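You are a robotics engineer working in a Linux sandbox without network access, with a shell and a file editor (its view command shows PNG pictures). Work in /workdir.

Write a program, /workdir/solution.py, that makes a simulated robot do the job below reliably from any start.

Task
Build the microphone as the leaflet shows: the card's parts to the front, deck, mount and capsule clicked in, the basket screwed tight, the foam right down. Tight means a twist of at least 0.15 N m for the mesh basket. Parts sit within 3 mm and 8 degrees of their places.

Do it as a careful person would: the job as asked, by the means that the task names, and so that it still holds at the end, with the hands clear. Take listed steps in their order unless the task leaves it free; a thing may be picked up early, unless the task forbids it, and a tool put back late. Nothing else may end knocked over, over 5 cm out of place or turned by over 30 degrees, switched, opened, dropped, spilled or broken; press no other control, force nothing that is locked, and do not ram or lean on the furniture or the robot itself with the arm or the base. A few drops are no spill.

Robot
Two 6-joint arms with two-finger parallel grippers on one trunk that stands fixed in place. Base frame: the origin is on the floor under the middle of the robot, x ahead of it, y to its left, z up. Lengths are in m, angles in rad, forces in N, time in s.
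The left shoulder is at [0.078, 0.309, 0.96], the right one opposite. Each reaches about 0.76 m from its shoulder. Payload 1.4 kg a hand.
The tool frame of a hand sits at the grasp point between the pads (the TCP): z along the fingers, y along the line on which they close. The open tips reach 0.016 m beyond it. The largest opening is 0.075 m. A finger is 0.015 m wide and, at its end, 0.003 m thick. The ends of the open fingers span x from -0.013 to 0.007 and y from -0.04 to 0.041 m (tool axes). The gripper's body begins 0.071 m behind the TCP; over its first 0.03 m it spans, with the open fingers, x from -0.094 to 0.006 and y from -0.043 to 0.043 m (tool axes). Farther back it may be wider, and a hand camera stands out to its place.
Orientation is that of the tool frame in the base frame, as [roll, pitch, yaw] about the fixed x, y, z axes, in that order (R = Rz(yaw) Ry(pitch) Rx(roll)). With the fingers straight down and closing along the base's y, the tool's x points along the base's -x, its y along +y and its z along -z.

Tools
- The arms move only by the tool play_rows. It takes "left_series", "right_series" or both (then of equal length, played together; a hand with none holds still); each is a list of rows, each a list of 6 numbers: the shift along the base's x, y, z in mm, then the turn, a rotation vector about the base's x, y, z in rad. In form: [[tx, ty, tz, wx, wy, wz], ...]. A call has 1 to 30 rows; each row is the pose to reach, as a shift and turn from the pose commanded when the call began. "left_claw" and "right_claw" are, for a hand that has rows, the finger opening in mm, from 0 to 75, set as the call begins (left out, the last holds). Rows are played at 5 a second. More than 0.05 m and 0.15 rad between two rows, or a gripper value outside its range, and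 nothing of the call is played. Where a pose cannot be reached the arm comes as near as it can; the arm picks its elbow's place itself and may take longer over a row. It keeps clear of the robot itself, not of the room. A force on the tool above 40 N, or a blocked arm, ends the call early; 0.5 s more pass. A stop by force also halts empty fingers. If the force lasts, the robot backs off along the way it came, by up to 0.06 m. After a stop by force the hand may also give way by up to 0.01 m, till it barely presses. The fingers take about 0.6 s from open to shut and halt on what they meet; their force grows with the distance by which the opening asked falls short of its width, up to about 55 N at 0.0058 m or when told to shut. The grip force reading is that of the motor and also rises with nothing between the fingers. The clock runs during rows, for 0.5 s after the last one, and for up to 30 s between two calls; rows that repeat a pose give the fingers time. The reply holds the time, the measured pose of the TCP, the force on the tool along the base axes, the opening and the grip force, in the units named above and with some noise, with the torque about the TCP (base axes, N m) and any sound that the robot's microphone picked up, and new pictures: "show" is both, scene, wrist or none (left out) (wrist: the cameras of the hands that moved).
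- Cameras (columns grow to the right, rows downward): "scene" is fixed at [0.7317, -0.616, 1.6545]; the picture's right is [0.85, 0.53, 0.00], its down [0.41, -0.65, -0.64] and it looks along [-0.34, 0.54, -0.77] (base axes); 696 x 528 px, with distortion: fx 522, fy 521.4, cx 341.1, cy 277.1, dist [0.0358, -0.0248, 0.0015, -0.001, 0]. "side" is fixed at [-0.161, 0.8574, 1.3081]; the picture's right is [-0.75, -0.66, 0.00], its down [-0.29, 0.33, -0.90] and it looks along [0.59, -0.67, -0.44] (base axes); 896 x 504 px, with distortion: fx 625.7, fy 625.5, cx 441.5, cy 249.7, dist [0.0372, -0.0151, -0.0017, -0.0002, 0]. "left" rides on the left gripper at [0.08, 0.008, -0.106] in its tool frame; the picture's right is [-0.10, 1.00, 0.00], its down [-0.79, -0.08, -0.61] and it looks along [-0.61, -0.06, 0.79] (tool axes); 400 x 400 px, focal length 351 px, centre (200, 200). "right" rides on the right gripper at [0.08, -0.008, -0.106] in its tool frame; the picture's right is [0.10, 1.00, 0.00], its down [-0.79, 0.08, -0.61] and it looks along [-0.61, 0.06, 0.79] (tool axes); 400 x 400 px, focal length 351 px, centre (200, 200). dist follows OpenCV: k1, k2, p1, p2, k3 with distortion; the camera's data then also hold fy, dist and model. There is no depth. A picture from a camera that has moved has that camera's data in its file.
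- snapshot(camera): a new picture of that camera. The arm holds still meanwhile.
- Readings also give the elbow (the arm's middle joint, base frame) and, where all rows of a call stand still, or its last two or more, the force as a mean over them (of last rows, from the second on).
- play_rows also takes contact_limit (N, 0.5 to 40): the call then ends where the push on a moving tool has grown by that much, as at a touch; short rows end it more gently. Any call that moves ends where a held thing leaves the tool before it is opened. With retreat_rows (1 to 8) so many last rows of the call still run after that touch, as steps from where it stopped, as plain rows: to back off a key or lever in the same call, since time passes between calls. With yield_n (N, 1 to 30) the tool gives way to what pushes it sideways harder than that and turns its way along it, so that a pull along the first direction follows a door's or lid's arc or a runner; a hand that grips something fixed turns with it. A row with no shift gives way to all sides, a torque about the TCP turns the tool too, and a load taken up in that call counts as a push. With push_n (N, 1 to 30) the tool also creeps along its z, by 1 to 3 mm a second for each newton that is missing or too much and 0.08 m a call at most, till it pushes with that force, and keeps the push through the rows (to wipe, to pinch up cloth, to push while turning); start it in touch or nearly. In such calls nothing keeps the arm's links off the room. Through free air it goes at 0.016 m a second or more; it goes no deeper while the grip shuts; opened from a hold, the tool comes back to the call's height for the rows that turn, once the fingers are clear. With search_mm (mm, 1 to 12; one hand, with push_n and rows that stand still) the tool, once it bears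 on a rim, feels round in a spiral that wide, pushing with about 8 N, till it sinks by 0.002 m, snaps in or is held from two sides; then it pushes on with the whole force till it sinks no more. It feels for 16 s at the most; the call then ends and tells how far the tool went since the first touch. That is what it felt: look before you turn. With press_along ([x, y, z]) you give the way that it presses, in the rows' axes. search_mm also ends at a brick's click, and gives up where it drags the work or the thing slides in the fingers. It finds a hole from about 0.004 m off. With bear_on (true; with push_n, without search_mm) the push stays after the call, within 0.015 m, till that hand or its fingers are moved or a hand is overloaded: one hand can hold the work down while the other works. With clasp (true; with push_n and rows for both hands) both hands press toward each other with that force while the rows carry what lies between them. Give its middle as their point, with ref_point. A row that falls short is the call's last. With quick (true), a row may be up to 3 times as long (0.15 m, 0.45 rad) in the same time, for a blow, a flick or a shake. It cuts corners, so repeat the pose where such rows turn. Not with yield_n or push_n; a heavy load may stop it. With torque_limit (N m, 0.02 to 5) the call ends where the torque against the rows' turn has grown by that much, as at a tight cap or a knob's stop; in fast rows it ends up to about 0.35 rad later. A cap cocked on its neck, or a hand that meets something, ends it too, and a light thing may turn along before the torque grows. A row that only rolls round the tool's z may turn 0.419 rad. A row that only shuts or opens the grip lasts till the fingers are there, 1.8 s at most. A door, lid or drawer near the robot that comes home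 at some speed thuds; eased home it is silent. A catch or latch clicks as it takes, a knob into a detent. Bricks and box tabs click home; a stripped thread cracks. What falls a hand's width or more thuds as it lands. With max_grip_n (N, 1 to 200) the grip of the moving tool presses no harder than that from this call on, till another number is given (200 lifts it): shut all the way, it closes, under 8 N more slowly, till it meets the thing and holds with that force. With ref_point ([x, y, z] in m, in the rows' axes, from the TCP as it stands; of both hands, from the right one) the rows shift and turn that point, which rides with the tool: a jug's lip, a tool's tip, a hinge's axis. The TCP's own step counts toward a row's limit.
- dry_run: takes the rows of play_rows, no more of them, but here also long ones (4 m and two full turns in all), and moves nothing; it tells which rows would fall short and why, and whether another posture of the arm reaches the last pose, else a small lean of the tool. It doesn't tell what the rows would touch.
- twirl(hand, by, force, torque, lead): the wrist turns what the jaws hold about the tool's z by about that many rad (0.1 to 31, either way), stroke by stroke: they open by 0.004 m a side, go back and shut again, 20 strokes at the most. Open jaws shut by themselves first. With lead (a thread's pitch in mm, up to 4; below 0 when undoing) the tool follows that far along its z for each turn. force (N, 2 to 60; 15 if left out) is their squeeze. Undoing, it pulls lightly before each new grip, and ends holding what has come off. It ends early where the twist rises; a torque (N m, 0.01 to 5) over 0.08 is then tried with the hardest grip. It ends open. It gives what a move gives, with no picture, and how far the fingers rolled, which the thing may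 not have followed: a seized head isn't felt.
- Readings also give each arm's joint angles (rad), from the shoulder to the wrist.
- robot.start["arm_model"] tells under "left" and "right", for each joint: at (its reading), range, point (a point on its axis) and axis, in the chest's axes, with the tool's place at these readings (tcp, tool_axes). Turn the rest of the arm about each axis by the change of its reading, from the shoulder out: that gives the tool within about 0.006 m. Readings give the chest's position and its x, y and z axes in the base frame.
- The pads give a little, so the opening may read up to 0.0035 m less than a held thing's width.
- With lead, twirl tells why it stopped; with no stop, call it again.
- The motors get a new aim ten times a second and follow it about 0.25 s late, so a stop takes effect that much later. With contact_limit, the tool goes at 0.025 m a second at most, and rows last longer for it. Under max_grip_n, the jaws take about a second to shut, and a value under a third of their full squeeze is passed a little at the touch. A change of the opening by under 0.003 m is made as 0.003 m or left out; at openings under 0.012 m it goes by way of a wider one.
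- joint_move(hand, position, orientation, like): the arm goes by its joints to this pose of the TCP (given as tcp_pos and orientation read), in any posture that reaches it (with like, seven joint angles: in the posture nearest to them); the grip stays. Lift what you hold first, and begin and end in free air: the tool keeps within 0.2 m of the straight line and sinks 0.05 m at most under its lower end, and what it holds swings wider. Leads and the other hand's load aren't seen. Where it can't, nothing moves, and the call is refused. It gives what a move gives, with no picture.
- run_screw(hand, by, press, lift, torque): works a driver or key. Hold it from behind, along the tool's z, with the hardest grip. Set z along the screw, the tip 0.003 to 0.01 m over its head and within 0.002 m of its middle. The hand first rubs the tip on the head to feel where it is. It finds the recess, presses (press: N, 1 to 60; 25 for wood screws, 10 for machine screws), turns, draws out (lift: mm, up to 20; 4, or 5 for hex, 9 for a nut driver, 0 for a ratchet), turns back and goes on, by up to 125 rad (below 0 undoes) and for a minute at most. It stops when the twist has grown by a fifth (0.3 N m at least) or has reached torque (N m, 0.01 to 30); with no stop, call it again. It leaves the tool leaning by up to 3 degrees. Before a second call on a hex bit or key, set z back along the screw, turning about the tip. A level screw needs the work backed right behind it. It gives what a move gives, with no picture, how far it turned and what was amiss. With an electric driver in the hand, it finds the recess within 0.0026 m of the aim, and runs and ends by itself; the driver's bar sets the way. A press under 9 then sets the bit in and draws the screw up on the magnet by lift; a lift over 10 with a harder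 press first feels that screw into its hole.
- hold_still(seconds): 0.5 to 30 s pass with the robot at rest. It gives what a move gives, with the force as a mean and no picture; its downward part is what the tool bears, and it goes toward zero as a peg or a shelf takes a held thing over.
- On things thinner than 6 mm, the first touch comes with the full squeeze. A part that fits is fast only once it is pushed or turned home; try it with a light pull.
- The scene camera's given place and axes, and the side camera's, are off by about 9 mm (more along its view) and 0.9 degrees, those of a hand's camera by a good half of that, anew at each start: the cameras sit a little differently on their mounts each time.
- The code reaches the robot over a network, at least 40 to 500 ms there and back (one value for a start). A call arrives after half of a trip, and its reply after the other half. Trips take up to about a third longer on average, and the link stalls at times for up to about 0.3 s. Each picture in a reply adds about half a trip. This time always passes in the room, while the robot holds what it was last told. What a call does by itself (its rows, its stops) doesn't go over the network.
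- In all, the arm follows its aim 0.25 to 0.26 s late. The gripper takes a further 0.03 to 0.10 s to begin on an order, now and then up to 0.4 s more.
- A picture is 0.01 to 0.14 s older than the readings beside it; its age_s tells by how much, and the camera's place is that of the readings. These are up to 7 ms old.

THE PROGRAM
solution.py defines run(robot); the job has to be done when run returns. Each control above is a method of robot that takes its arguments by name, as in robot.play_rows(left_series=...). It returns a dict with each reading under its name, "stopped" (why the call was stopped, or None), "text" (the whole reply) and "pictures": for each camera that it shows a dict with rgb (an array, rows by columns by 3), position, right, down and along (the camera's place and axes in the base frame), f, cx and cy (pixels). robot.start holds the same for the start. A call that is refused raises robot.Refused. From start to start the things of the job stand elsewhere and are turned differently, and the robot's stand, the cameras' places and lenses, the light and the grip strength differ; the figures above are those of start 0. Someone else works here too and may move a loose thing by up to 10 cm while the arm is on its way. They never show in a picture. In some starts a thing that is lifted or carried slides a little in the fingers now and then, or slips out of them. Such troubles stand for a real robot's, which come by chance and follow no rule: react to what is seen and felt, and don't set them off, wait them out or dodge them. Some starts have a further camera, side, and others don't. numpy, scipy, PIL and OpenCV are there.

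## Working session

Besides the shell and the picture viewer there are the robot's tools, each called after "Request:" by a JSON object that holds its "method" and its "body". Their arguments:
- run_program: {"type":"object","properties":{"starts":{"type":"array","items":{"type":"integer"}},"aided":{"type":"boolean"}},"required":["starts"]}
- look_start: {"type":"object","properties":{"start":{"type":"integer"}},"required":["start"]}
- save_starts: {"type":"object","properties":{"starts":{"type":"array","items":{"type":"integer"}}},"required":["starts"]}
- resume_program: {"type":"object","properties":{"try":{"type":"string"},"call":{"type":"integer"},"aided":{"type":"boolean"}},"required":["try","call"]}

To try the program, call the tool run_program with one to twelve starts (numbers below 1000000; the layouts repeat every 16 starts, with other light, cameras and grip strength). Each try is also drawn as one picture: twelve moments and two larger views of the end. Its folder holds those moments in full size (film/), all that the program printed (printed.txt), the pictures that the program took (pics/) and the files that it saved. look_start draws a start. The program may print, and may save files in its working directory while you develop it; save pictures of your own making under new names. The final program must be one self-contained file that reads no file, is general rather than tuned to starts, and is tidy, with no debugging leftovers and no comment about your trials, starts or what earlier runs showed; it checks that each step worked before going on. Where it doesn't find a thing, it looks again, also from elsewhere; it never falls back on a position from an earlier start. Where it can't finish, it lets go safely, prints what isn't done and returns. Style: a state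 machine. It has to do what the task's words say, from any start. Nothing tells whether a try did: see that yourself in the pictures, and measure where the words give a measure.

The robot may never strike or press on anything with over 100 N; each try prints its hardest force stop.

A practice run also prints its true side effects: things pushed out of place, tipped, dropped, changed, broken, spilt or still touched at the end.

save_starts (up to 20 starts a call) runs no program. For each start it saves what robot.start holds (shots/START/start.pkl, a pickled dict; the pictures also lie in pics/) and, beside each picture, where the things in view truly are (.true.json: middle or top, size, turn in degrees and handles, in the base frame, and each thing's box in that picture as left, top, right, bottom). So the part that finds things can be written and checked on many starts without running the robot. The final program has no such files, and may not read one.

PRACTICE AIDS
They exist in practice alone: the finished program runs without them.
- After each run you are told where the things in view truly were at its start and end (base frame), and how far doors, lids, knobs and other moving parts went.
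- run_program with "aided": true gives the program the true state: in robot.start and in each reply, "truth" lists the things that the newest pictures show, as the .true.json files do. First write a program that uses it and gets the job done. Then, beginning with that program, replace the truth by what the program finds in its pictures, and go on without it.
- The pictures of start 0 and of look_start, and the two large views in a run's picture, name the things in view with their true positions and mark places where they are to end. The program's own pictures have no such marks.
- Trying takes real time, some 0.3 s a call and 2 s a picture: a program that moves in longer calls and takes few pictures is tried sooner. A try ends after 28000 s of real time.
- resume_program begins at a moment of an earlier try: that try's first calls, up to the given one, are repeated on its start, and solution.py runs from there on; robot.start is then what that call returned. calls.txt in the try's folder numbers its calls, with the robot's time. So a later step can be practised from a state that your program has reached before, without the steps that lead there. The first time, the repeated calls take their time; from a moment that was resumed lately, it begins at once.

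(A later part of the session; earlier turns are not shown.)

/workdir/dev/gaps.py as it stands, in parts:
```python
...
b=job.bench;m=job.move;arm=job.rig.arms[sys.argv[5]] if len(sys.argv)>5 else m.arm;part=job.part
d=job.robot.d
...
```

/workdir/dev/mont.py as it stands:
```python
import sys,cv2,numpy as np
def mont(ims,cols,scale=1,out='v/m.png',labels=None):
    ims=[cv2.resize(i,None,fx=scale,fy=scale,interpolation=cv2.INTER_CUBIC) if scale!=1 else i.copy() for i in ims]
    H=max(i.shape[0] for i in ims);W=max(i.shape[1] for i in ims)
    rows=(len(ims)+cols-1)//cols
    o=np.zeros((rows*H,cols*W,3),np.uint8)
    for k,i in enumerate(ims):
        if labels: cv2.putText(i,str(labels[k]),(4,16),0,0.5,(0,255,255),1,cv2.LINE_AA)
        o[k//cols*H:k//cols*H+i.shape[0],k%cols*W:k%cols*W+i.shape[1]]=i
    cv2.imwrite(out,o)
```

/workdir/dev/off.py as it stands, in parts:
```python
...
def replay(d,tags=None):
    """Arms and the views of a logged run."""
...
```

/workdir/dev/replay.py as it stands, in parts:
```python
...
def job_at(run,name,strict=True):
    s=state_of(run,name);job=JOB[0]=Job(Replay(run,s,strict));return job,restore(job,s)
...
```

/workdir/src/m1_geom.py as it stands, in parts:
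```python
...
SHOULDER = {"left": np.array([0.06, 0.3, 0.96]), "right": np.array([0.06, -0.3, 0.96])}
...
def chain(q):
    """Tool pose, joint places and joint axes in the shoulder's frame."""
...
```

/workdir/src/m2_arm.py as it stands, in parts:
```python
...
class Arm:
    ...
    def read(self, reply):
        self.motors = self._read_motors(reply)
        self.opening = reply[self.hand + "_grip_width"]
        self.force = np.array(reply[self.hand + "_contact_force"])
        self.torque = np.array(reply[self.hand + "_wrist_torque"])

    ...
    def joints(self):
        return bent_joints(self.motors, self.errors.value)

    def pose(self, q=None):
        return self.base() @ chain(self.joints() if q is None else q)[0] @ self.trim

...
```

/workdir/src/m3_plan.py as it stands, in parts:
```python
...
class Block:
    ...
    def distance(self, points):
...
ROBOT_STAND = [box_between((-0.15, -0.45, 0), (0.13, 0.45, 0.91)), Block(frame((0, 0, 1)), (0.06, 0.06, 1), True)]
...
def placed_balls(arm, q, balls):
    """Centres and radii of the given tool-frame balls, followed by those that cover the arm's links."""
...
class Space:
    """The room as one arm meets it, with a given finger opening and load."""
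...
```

```bash
cd /workdir; python3 dev/gaps.py 044_start39 0210_take 210 214 | cut -c1-170;  python3 dev/gaps.py 044_start39 0309_take 309 316 | cut -c1-170; grep -n "leaflet" runs/044_start39/trace.txt | head -3; python3 - <<'E'
exec(open('/workdir/dev/replay.py').read().split("if __name__")[0])
np.set_printoptions(precision=3)
job,st=job_at('044_start46','0085_take',False);d=job.robot.d;arm=job.rig.arms['left']
for i in (87,92,97):
    l=d['log'][i];arm.read(l['reply']);q=arm.joints();T,places,_=chain(q)
    c,rad=placed_balls(arm,q,Space(arm,[]).balls)
    print(i+1,'q',q,'tcp',arm.pose()[:3,3],'z',arm.pose()[:3,2],'\n places',(places+SHOULDER['left']).round(3).tolist(),'gap',[(round(float((b.distance(c)-rad).min()),3),int((b.distance(c)-rad).argmin())-len(rad)) for b in ROBOT_STAND],[(round(float((b.distance(c)-rad)[:-10].min()),3),int((b.distance(c)-rad)[:-10].argmin())-len(rad)) for b in ROBOT_STAND],len(l['args']['left_series']))
E
```

```text
tool [530.2 197.9 794.3] z [ 29.6 -40.3 -86.6] y [80.7 59.1  0. ] part [534.5 192.1 779.7]
211 play_ [ 239.1  380.4 1001. ] [-0.2  0.6  0. ] 75 gap192.6 furn11 [-93.   61.2 -50.    0. ] own350.5
212 play_ [ 238.9  380.5 1000.9] [-2.   0.  -1.6] 64 gap192.8 furn11 [-93.   55.7 -50.    0. ] own352.2
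213 play_ [523.  207.9 844.2] [2.2 1.4 0.8] 64 gap39.2 furn10 [  87.3    7.8 -115.9   28. ] own39.7
214 play_ [523.  207.8 844.2] [ 1.2  0.7 -0.1] 64 gap39.3 furn10 [  87.3    7.8 -115.9   28. ] own39.7
tool [462.7 184.8 788.5] z [-10.2 -32.6 -94. ] y [-95.4  30.1  -0.1] part [459.1 173.3 774.6]
310 play_ [460.6 195.5 829.3] [-3.3  0.2  1.2] 34 gap30.2 furn10 [  87.3    7.8 -115.9   28. ] own31.6
311 play_ [470.7 189.1 849. ] [-9.  -1.5  2.7] 34 gap54.5 furn10 [-83.  30. -75.  17.] own49.9
312 play_ [477.3 187.4 851.1] [ 0.4 -2.3  2.9] 34 gap56.5 furn10 [-83.  30. -75.  17.] own52.3
313 play_ [477.3 187.4 851.1] [ 0.2 -2.2  1.9] 34 gap56.5 furn10 [-83.  30. -75.  17.] own52.3
314 play_ [477.3 187.4 851.1] [ 0.3 -1.   2.6] 34 gap56.5 furn10 [-83.  30. -75.  17.] own52.3
315 play_ [462.9 189.8 805.6] [-0.3 -0.5  0.2] 34 gap18.7 furn1 [-7.  19.4 16.2  0. ] own11.4
316 play_ [462.9 190.  804.4] [ 2.4  0.8 -0.1] 34 gap17.4 furn1 [-7.  19.4 16.2  0. ] own10.6
7:67   leaflet 0.60 [538.1 577.2 760. ]
68:213 MOVED microphone leaflet [ 6. -1.  0.]
97:311 MOVED microphone leaflet [10. 17.  4.]
88 q [-1.343  1.002  1.117  0.88  -0.562  1.772] tcp [ 0.304 -0.179  0.84 ] z [ 0.56   0.004 -0.829] 
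 places [[0.06, 0.3, 0.96], [0.065, 0.281, 0.96], [0.115, 0.064, 1.102], [0.169, -0.17, 1.026], [0.171, -0.181, 0.953], [0.171, -0.181, 0.953]] gap [(0.019, -1), (0.017, -6)] [(0.02, -16), (0.157, -16)] 6
93 q [-1.346  1.005  1.098  0.892 -0.56   1.832] tcp [ 0.303 -0.184  0.843] z [ 0.559 -0.001 -0.829] 
 places [[0.06, 0.3, 0.96], [0.064, 0.281, 0.96], [0.114, 0.063, 1.102], [0.168, -0.172, 1.029], [0.171, -0.183, 0.956], [0.171, -0.183, 0.956]] gap [(0.02, -16), (0.017, -6)] [(0.02, -16), (0.158, -16)] 12
98 q [-1.346  1.01   1.091  0.894 -0.561  1.834] tcp [ 0.303 -0.186  0.843] z [ 0.559 -0.002 -0.829] 
 places [[0.06, 0.3, 0.96], [0.064, 0.281, 0.96], [0.114, 0.063, 1.1], [0.168, -0.173, 1.028], [0.17, -0.184, 0.955], [0.17, -0.184, 0.955]] gap [(0.02, -16), (0.017, -6)] [(0.02, -16), (0.159, -16)] 12
```

View /workdir/shots/7/pics/000_scene.png

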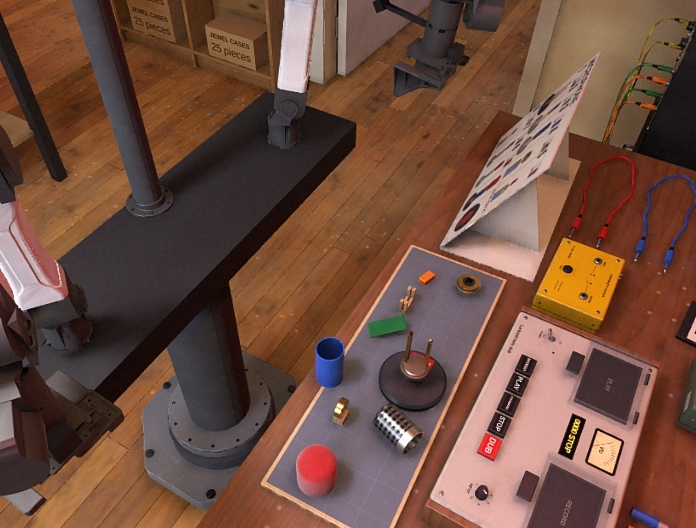

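```bash
cd /workdir; sed -n 1,250p src/m7*; grep -n "LEAFLET" -A8 src/m4* | head -30
```

```text
# ----------------------------------------------------------------------------- finding things

COLOUR_LOW, COLOUR_STEP = np.array([-1.5, -1.9, -2.7, 0]), np.array([0.1, 0.1, 0.3, 0.06])
COLOUR_BINS = (34, 32, 14, 7)
COARSE_PIXELS = np.stack(np.meshgrid(np.arange(0, 400, 2), np.arange(0, LOWEST_ROW, 2)), -1)
SIGHT_LINES = unit(np.array([v for v in itertools.product(range(-2, 3), repeat=3) if np.abs(v).max() == 2]))
DEVICE_TOP = 0.836
AT_REST = np.array([0.004, 0.004, 0.0004, 0.004, 0.004, 0.08])
IN_NEST = np.array([0.001, 0.001, 0.0005, 0.02, 0.02, 0.03])
LEANING = np.array([0.003, 0.003, 0.002, 0.08, 0.08, 0.08])


@functools.cache
def surface(shape, count=400):
    """Evenly spread points on a shape with their normals and materials, the sight lines open to them, and its area."""
    triangles, normals = (np.vstack([getattr(solid, name) for solid in shape.solids]) for name in ("triangles", "facing"))
    materials = np.concatenate([np.full(len(solid.facing), solid.material) for solid in shape.solids])
    areas = np.cumsum(norm(np.cross(triangles[:, 1] - triangles[:, 0], triangles[:, 2] - triangles[:, 0])) / 2)
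    which, a, b = Halton(3, seed=0).random(3 * count).T
    which = np.searchsorted(areas, which * areas[-1])
    points = np.einsum("kn,nkj->nj", [1 - np.sqrt(a), np.sqrt(a) * b, np.sqrt(a) * (1 - b)], triangles[which])
    bare = ~np.any([solid.contains(points + normals[which] * 1e-5) for solid in shape.solids], 0)
    points, which = points[bare][:count], which[bare][:count]
    eyes = shape.centre + SIGHT_LINES * 10 * shape.radius
    open_ = [(cast(points - eye, [(shape, frame(-eye))])[0] > 0.999) | (((eye - points) * normals[which]).sum(1) < 0)
             for eye in eyes]
    return np.float32(points), np.float32(normals[which]), materials[which], np.array(open_), areas[-1] * bare.mean()


def colour_density(colours, material):
    middle, spread = np.float32(COLOURS[MATERIALS[material]])
    return 0.036 / spread.prod() * (1 + (((colours - middle) / spread) ** 2).sum(-1) / 5) ** -4.5


class Evidence:
    """How much likelier some views get when a shape is added to the things that are already placed."""

    def __init__(self, views, things):
        self.views = views
        self.eyes = np.array([view.camera.pose() for view in views])
        colours = np.array([view.colours[:LOWEST_ROW] for view in views])
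        cells = np.clip(((colours - COLOUR_LOW) / COLOUR_STEP).astype(int), 0, np.array(COLOUR_BINS) - 1)
        cells = np.ravel_multi_index(np.moveaxis(cells, -1, 0), COLOUR_BINS)
        counts = np.bincount(cells.ravel(), minlength=np.prod(COLOUR_BINS)).reshape(COLOUR_BINS) / cells.size
        self.colours = colours
        self.common = np.float32(gaussian_filter(counts, 0.6).ravel() / COLOUR_STEP.prod() + 0.003)[cells]
        self.depth, self.usual = np.full(cells.shape, np.inf, np.float32), self.common.copy()
        self._odds = {}
        for k, view in enumerate(views):
            self._paint(k, [*things, *view.fingers])

    def _paint(self, k, things):
        view = self.views[k]
        depth, _, material, _ = cast(view.rays(COARSE_PIXELS.reshape(-1, 2)), scene_in(view, things))
        depth, material = (a.reshape(COARSE_PIXELS.shape[:2]).repeat(2, 0).repeat(2, 1) for a in (depth, material))
        front = depth < self.depth[k]
        self.depth[k][front], self.usual[k][front] = depth[front], self.common[k][front]
        for kind in set(np.unique(material[front])) - {0}:
            where = front & (material == kind)
            self.usual[k][where] = (self.common[k][where] + colour_density(self.colours[k][where], kind)) / 2

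    def add(self, thing):
        for k in range(len(self.views)):
            self._paint(k, [thing])
        self._odds = {}

    def odds(self, shape):
        """For each view and each of the shape's materials, the log odds of every pixel; and those materials."""
        if shape not in self._odds:
            kinds = np.unique([solid.material for solid in shape.solids])
            ratios = [colour_density(self.colours, kind) / self.usual for kind in kinds if kind]
            ratios = [np.max(ratios, 0).clip(min=1)] * (0 in kinds) + ratios
            self._odds = {shape: (np.log(np.clip(np.stack(ratios, 1), 0.1, 12)), kinds)}
        return self._odds[shape]

    def guess(self, shape, poses, count):
        """The log odds of a shape in each of many poses, reckoned from so many points of its surface."""
        points, normals, materials, open_, area = surface(shape)
        points, normals, count = points[:count], normals[:count], min(count, len(points))
        odds, kinds = self.odds(shape)
        layer = np.searchsorted(kinds, materials[:count]) * odds[0, 0].size
        total = np.zeros(len(poses))
        for k, view in enumerate(self.views):
            local = np.float32(inverse(self.eyes[k]) @ poses)
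            middle = transform(local, shape.centre)
            rows = np.nonzero((np.abs(middle[:, :2]).max(1) < 0.57 * middle[:, 2] + shape.radius) & (middle[:, 2] > 0.03))[0]
            local = local[rows]
            eye = inverse(local)[:, :3, 3]
            x, y, z = np.moveaxis(local[:, :3, :3] @ points.T + local[:, :3, 3:], 1, 0)
            z = np.maximum(z, 0.02)
            u, v = (np.rint(a / z * np.float32(view.focal) + np.float32(c)).astype(np.int32) for a, c in zip((x, y), view.centre))
            shown = (u >= 0) & (u < 400) & (v >= 0) & (v < LOWEST_ROW)
            pixel = (v * 400 + u) * shown
            shown &= open_[((eye - shape.centre) @ SIGHT_LINES.T).argmax(1), :count] & (z < self.depth[k].take(pixel) + 0.004)
            size = np.maximum(np.float32(eye) @ normals.T - (points * normals).sum(1), 0) / (z * z * z)
            total[rows] += (odds[k].take(pixel + layer) * size * shown).sum(1) * view.focal ** 2 * area / count
        return total

    def weigh(self, shape, pose):
        """The log odds of a shape in one pose, and the number of pixels that it shows with, for each view."""
        odds, kinds = self.odds(shape)
        result = np.zeros((len(self.views), 2))
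        for k, view in enumerate(self.views):
            local = inverse(self.eyes[k]) @ pose
            corners = view.project(transform(local, shape.corners))
            low, high = (np.clip(c, 0, (400, LOWEST_ROW)).astype(int) for c in (corners.min(0), corners.max(0) + 1))
            step = 1 + int(np.sqrt((high - low).prod()) / 70)
            u, v = grid(*(np.arange(a, b, step) for a, b in zip(low, high)))
            depth, _, material, _ = cast(view.rays(np.c_[u, v]), [(shape, local)])
            shown = depth < self.depth[k, v, u] + 0.004
            result[k] = np.array([odds[k, np.searchsorted(kinds, material[shown]), v[shown], u[shown]].sum(), shown.sum()]) * step ** 2
        return result.T

    def darkness(self, mark, poses):
        """How much the pictures speak for a dark mark in each of these poses, in pixels."""
        total = np.zeros(len(poses))
        for k, view in enumerate(self.views):
            local = transform(inverse(self.eyes[k]) @ poses, mark.points)
            pixels, middle = view.project(local), local.mean(1)
            shown = (view.shows(pixels) & (local[..., 2] < read_pixels(self.depth[k].clip(max=9), pixels) + 0.004)).all(1)
            facing = np.maximum(-((poses[:, :3, 2] @ self.eyes[k][:3, :3]) * middle).sum(1), 0)
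            contrast = read_pixels(np.ascontiguousarray(view.colours[..., 2]), pixels) @ mark.weights
            total += shown * mark.area * facing * view.focal ** 2 / middle[:, 2] ** 3 * (contrast / mark.contrast - 0.5)
        return total

    def climb(self, shape, poses, spread, rounds, count, constrain=lambda poses: poses):
        """Improve each pose by ever smaller random nudges. Returns them, best first."""
        random = np.random.default_rng(0)
        for scale in np.geomspace(1, 0.2, rounds):
            nudges = random.normal(size=(12, len(poses), 6)) * spread * scale
            nudges[0] = 0
            trials = constrain(nudged(poses @ frame(shape.centre), nudges) @ frame(-shape.centre))
            scores = self.guess(shape, trials.reshape(-1, 4, 4), count).reshape(len(nudges), -1)
            poses = trials[scores.argmax(0), np.arange(len(poses))]
        return poses[np.argsort(-scores.max(0))]


def distinct(poses, turns, pivot, apart, angle, count):
    """The first few poses that differ from each other by a shift of the pivot or by a turn."""
    chosen = []
    while len(poses) and len(chosen) < count:
        chosen.append(poses[0])
        alike = np.einsum("nij,tij->nt", poses[:, :3, :3], (poses[0] @ turns)[:, :3, :3]).max(1) >= 1 + 2 * np.cos(angle) - 1e-9
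        poses = poses[~alike | (norm(transform(poses, pivot) - transform(poses[0], pivot)) > apart)]
    return np.array(chosen)


def attitudes(part, rests):
    """The different poses at the origin that these rests of a part come to, turned all round."""
    poses = np.vstack([turned(Z, ALL_ROUND) @ rest for rest in rests])
    return distinct(poses, part.turns, ORIGIN, 0.1, 0.3, len(poses))


class Sighting(NamedTuple):
    """A pose with its log odds, its size in pixels and the share of its edges that the pictures have."""
    pose: np.ndarray
    odds: float
    size: float
    agreement: float

    def is_sure(self):
        return self.agreement > 0.53 and self.odds > 0.1 * self.size > 15

    def merit(self):
        return (max(self.odds, 0) + 0.3 * self.size) * self.agreement ** 1.5


class Finder:
    """Finds where a part lies on the bench, from some views."""

    def __init__(self, views, things, shelves):
        self.views, self.things, self.shelves = views, list(things), shelves
        self.evidence = Evidence(views, things)

    def ground(self, points):
        """The height of what lies under these points."""
        height = np.full(points.shape[:-1], TABLE)
        for shelf in self.shelves:
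            over = shelf.distance(points * [1, 1, 0] + Z * shelf.pose[2, 3]) < 0
            height[over] = np.maximum(height[over], shelf.top())
        return height

    def grounded(self, shape, poses):
        points = transform(poses, shape.outer)
        return shifted(poses, Z * (self.ground(points) - points[..., 2]).max(-1)[..., None])

    def candidates(self, part, low, high):
        """Likely poses of a part whose middle lies between two corners on the ground."""
        shape, evidence = part.shape, self.evidence
        step = np.clip(shape.radius / 3.5, 0.006, 0.02)
        x, y = grid(*(np.arange(a, b + step, step) for a, b in zip(low, high)))
        places = np.c_[x, y, 0 * x]
        places = frame(places + Z * self.ground(places)[:, None])
        ways = attitudes(part, [*part.rests, *part.leans])
        poses = places[:, None] @ ways[np.random.default_rng(0).integers(len(ways), size=(len(x), 2))]
        poses = poses.reshape(-1, 4, 4)
        for count, keep in ((16, 1500), (64, 300)):
            poses = poses[np.argsort(-evidence.guess(shape, poses, count))[:keep]]
        peaks = transform(distinct(poses, part.turns, shape.centre, shape.radius, np.pi, 3), shape.centre)
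        poses = (frame(peaks * [1, 1, 0])[:, None] @ ways).reshape(-1, 4, 4)
        ground = functools.partial(self.grounded, shape)
        poses = evidence.climb(shape, poses, [step, step, 0, 0, 0, 0.25], 6, 100, ground)
        level = distinct(poses, part.turns, shape.centre, 0.008, 0.6, 4)
        middle = frame(transform(level[0], shape.centre))
        level = np.vstack([level, middle @ turned(Z, [np.pi]) @ inverse(middle) @ level[0]])
        level = evidence.climb(shape, level, [0.003, 0.003, 0, 0, 0, 0.12], 8, 400, ground)
        leaning = evidence.climb(shape, np.vstack([level, level]), [0.004, 0.004, 0, 0.25, 0.25, 0.2], 14, 300, ground)
        return level, distinct(leaning, part.turns, shape.centre, 0.008, 0.4, 3)

    def refine(self, shape, pose, spread, stages=(7, 4, 2.5)):
        """The sighting that fits the edges best, near a pose."""
        shown = self.evidence.weigh(shape, pose)[1]
        thing = loose(pose, shape, spread, pivot=shape.centre)
        sights = [(self.views[k], [thing], [*self.things, *self.views[k].fingers]) for k in np.argsort(-shown)[:5] if shown[k]]
        fit = Fit(sights, thing.unknowns, stages)
        odds, size = self.evidence.weigh(shape, thing.pose()).sum(1)
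        return Sighting(rigid(thing.pose()), odds, size, fit.agreement(thing)[0])

    def find(self, part, low, high, nests=()):
        """The best sighting of a part between two corners on the ground, or in one of its nests."""
        level, leaning = self.candidates(part, low, high)
        options = [self.refine(part.shape, pose, AT_REST) for pose in level]
        options += [self.refine(part.shape, pose, IN_NEST) for pose in (self.likeliest(part, nests) if len(nests) else ())]
        best = max(options, key=Sighting.merit)
        tilted = [self.refine(part.shape, pose, LEANING) for pose in leaning]
        tilted = [s for s in tilted if abs((self.grounded(part.shape, s.pose) - s.pose)[2, 3]) < 0.004]
        tilted = max(tilted, key=Sighting.merit, default=best)
        askew = np.abs(tilted.pose[2, :3] - best.pose[2, :3]).max() > 0.07
        best = tilted if askew and tilted.merit() > 1.04 * best.merit() else best
        return best._replace(pose=self.by_mark(part, best.pose)) if part.mark else best

    def by_mark(self, part, pose):
        """Of the poses that look alike but for the part's mark, the one with the mark where the pictures have it."""
        poses = pose @ part.mark.turns
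        return poses[self.evidence.darkness(part.mark, poses).argmax()]

    def likeliest(self, part, poses):
        """A few different ones of these poses that suit the colours in the pictures best."""
        poses = poses[np.argsort(-self.evidence.guess(part.shape, poses, 200))]
        return distinct(poses, part.turns, part.shape.centre, 0.003, 0.12, 5)

    def find_leaflet(self, board):
        x, y, side = grid(np.arange(-0.08, 0.09, 0.01), np.arange(0.47, 0.75, 0.01), (-1, 1))
        poses = board @ frame(np.c_[x, side * y, 0 * x + TABLE - MAT])
        poses = distinct(poses[np.argsort(-self.evidence.guess(LEAFLET, poses, 400))], np.eye(4)[None], ORIGIN, 0.028, 1, 12)
        return max((self.refine(LEAFLET, pose, [0.02, 0.02, 0, 0, 0, 0.04], (20, 14, 9, 5, 2.5)) for pose in poses),
                   key=lambda sighting: sighting.agreement ** 6 * sighting.size)

126:LEAFLET = Shape(cuboid("paper", 96.5, 210, (0, 1.5), 0.006), sheet([(-96.5, 1.5), (-95, 1.5), (56.5, 265), (55, 265)], 210),
127-                *(sheet([(-95, 1.5), (86, 1.5), (24.5, 210)], (y - 1, y + 1)) for y in (-126, 126)))
128-
129-# A part's frame sits in the middle of its bottom, with z up and its front toward -y.
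130-FOOT = Shape(drum("black", 56, 2, 12, sides=64), lathed("black", [(56, 12), (52, 16)], sides=64), drum("steel", 11, 16, 27),
131-             lathed("steel", [(12.5, 27), (22.5, 40)]), drum("steel", 23, 40, 48), drum("steel", 20.3, 48, 53),
132-             *(cuboid("brass", (13.5 * a, 18.4 * a), 4.4, (53, 128)) for a in (-1, 1)),
133-             cuboid("label", 20.2, (-46.1, -25.8), (15, 16.3)))
134-CARD = Shape(cuboid("green", 16, 1.2, (0, 66)), cuboid("steel", 9, (-12.2, -1.2), (12, 26)),
```

```bash
cd /workdir; sed -n '/^def cached/,$p' dev/off.py; cat dev/mkcache.py dev/t31.py; grep -h "leaflet [01]" runs/03[08]_start*/trace.txt runs/04[34]_start*/trace.txt | awk '{print $3,$5,$6}' | tr '\n' ';'
```

```text
def cached(run): return pickle.load(open(f'/workdir/cache/{run}.pkl','rb'))
def true_things(c):
    return [fixed(c['board'],BOARD,'board'),fixed(c['board']@frame(RACK_PLACE),RACK,'rack'),fixed(c['board']@frame(HOLDER_PLACE),HOLDER,'holder')]+[fixed(true_pose(c['T'][n],c['fix']),s,n) for n,s in SHAPES.items()]+[fixed(true_leaflet(c),LEAFLET,'leaflet')]
def true_leaflet(c):
    lf=c['T']['microphone leaflet'];return c['fix']@frame((*lf['centre'][:2],TABLE),about(Z,np.radians(lf['yaw']+90)))
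def labels(v,things,step=2):
    u,w=np.meshgrid(np.arange(0,400,step),np.arange(0,LOWEST_ROW,step));px=np.c_[u.ravel(),w.ravel()]
    d,t,m,n=cast(v.rays(px),scene_in(v,things));return d.reshape(u.shape),t.reshape(u.shape),m.reshape(u.shape)
def flat_views(c):
    V=[Flat(c,i) for i in range(len(c['rgb']))]
    if 'tint' in c:
        for v in V: v.balance(c['tint'][v.hand])
    return V
exec(open('dev/off.py').read())
class R: pass
def mk(run):
    d=load(run);arms,V=replay(d);r=R();r.start=d['start'];rig=Rig(r);rig.arms=arms;b=Bench(rig);fit,ag=b.calibrate(V);T=alltruth(d);B=true_board(T)
    c=dict(rgb=[v.rgb for v in V],f=[v.focal for v in V],cams=[v.camera.pose() for v in V],hands=[v.stance.arm.hand for v in V],tags=[v.tag for v in V],tools=[v.stance.pose() for v in V],opening=[v.stance.opening for v in V],board=b.board,T=T,fix=b.board@inverse(B),tint=b.tint)
    pickle.dump(c,open(f'cache/{run}.pkl','wb'));print(run[-2:],np.round(difference(b.board,B)[[0,1,5]]*1e3).astype(int).tolist(),round(ag,2),end='; ')
if __name__=='__main__':
    for run in SURVEYS[int(sys.argv[1])::2]: mk(run)
exec(open('dev/off.py').read())
PO=pickle.load(open('cache/poses.pkl','rb'));NAME=dict(zip(SHAPES.values(),SHAPES))
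def err(part,pose,true):
    d=norm(transform(pose,part.shape.centre)-transform(true,part.shape.centre))*1e3
    if len(part.turns)>2: a=np.degrees(np.arccos(np.clip((true@part.turns)[:,:3,2]@pose[:3,2],-1,1))).min()
    else: a=np.degrees(np.arccos(np.clip((np.einsum('ij,tij->t',pose[:3,:3],(true@part.turns)[:,:3,:3])-1)/2,-1,1))).min()
    return d,a
QUIET=os.environ.get('Q')
def detect(k,verbose=()):
    run=SURVEYS[k];c=cached(run);V=flat_views(c);th=true_things(c);B=c['board'];t=time.time()
    F=Finder(V,th[:3]+th[-1:],[brick(100,280,(-50,0)).moved(B)]);P={p.name:p for p in kit()};out=[];FOUND={}
    nests=dict(card=[B@frame(RACK_PLACE,about(Z,a)) for a in ACROSS_WIDTH],capsule=[B@frame(HOLDER_PLACE+Z*.0035,about(Z,np.pi/2))])
    for n in 'foam tube foot card basket deck capsule mount'.split():
        p=P[n];s=F.find(p,B[:2,3]-(.16,.42),B[:2,3]+(.13,.42),np.array(nests.get(n,())));true=PO[run][NAME[p.shape]];d,a=err(p,s.pose,true)
        out.append(f"{n[:4]}{'!!' if d>3 or a>6 else ''} {d:.0f},{a:.0f}({s.odds/s.size:.1f},{s.agreement:.2f})")
        if n=='basket' or p.name in('foam','tube'): out[-1]=out[-1].replace('!!','')+f"{'!!' if d>3 or s.agreement<.68 else ''}"
        if n in verbose:
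            print(k,n,*[f"\n   {np.round(err(p,o.pose,true))} odds {o.odds:.0f} size {o.size:.0f} ag {o.agreement:.2f}" for o in F.options+[F.refine(p.shape,true,IN_NEST)]])
        FOUND[n]=s.pose;F.accept(p.shape,s.pose)
    FOUND['dev']=[(b.pose,b.half,b.round) for b in F.devices(B)];FOUND['leaflet']=th[-1].pose()
    pickle.dump(FOUND,open(f'cache/found{k}.pkl','wb'))
    if QUIET: out=[o for o in out if '!!' in o]
    print(k,' '.join(out),round(time.time()-t),flush=True)
if __name__=='__main__':
    for k in eval(sys.argv[1]): detect(k,sys.argv[2:])
0.71 575. 760.;0.99 544.2 760.;0.91 444.8 760.;0.94 375.9 760.;0.77 573.7 760.;0.98 544.4 760.;0.93 443.8 760.;0.97 376.4 760.;0.94 506.1 760.;0.77 651.2 760.;0.92 594.5 760.;0.93 376.8 760.;0.99 504. 760.;0.93 564.1 760.;0.60 577.2 760.;0.78 536.7 760.;0.69 559.2 760.;0.95 444.4 760.;0.79 621.4 760.;0.98 537.6 760.;0.54 615.1 760.;0.78 648.3 760.;
```

```bash
cd /workdir && wc -l src/* && cat b.sh && ls dev runs | head -150
```

```text
   175 src/m1_geom.py
   214 src/m2_arm.py
   199 src/m3_plan.py
   147 src/m4_shapes.py
   348 src/m5_vision.py
   163 src/m6_parts.py
   277 src/m7_find.py
   231 src/m8_bench.py
   241 src/m9_choose.py
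   192 src/ma_hands.py
   147 src/mb_scout.py
   270 src/mc_fitter.py
   173 src/md_job.py
  2777 total
#!/bin/bash
# usage: b.sh [statefile [extra.py]] -> traced build;  b.sh final -> plain build
cd /workdir
if [ "$1" = final ]; then cat src/m*.py > solution.py; else
cat src/m*.py dev/trace.py > solution.py
if [ -n "$1" ] && [ "$1" != - ]; then python3 -c "
import base64,sys,pickle;b=open('$1','rb').read();print('import base64\nSTATE=pickle.loads(base64.b64decode(%r))'%base64.b64encode(b));print('calls',pickle.loads(b)['calls'],file=sys.stderr)" >> solution.py; else echo "STATE=None" >> solution.py; fi
[ -n "$2" ] && cat $2 >> solution.py
fi
cd /tmp; python3 -c "exec(open('/workdir/solution.py').read())"
dev:
aid.py
base0.py
body.py
body2.py
cal.pkl
cal0.py
calls.py
colours.py
dims.json
dims.py
e1.py
e10.py
e11.py
e2.py
e20.py
e3.py
e4.py
e5.py
e6.py
e7.py
e8.py
e9.py
fake.py
fing.py
gaps.py
kin0.py
log.py
mem.py
mkcache.py
mkex.py
mont.py
off.py
pics.py
replay.py
show.py
stack.py
sub.py
sum.py
t1.py
t10.py
t11.py
t12.py
t13.py
t14.py
t15.py
t16.py
t17.py
t18.py
t19.py
t2.py
t20.py
t21.py
t22.py
t23.py
t24.py
t25.py
t26.py
t27.py
t28.py
t29.py
t3.py
t30.py
t31.py
t32.py
t33.py
t34.py
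t4.py
t40.py
t41.py
t42.py
t5.py
t6.py
t7.py
t8.py
t9.py
trace.py
x1.py
x2.py

runs:
002_start0
003_start0
003_start11
003_start3
004_start0
004_start3
005_start11
006_start11
008_start13
009_start0
009_start1
009_start2
009_start3
009_start4
009_start5
009_start6
009_start7
010_start24
010_start25
010_start26
010_start27
010_start28
010_start29
010_start30
010_start31
011_start6
012_start11
013_start6
014_start6
015_start11
016_start11
017_start11
018_start11
019_start11
020_start11
021_start11
022_start11
023_start11
024_start11
025_start11
026_start11
027_start11
028_start11
029_start11
030_start2
030_start3
030_start4
030_start8
031_start4
032_start4
033_start4
034_start4
035_start4
036_start4
037_start3
038_start2
038_start3
038_start4
038_start8
039_start3
040_start3
041_start3
042_start3
043_start0
043_start5
043_start6
043_start8
044_start32
044_start33
```

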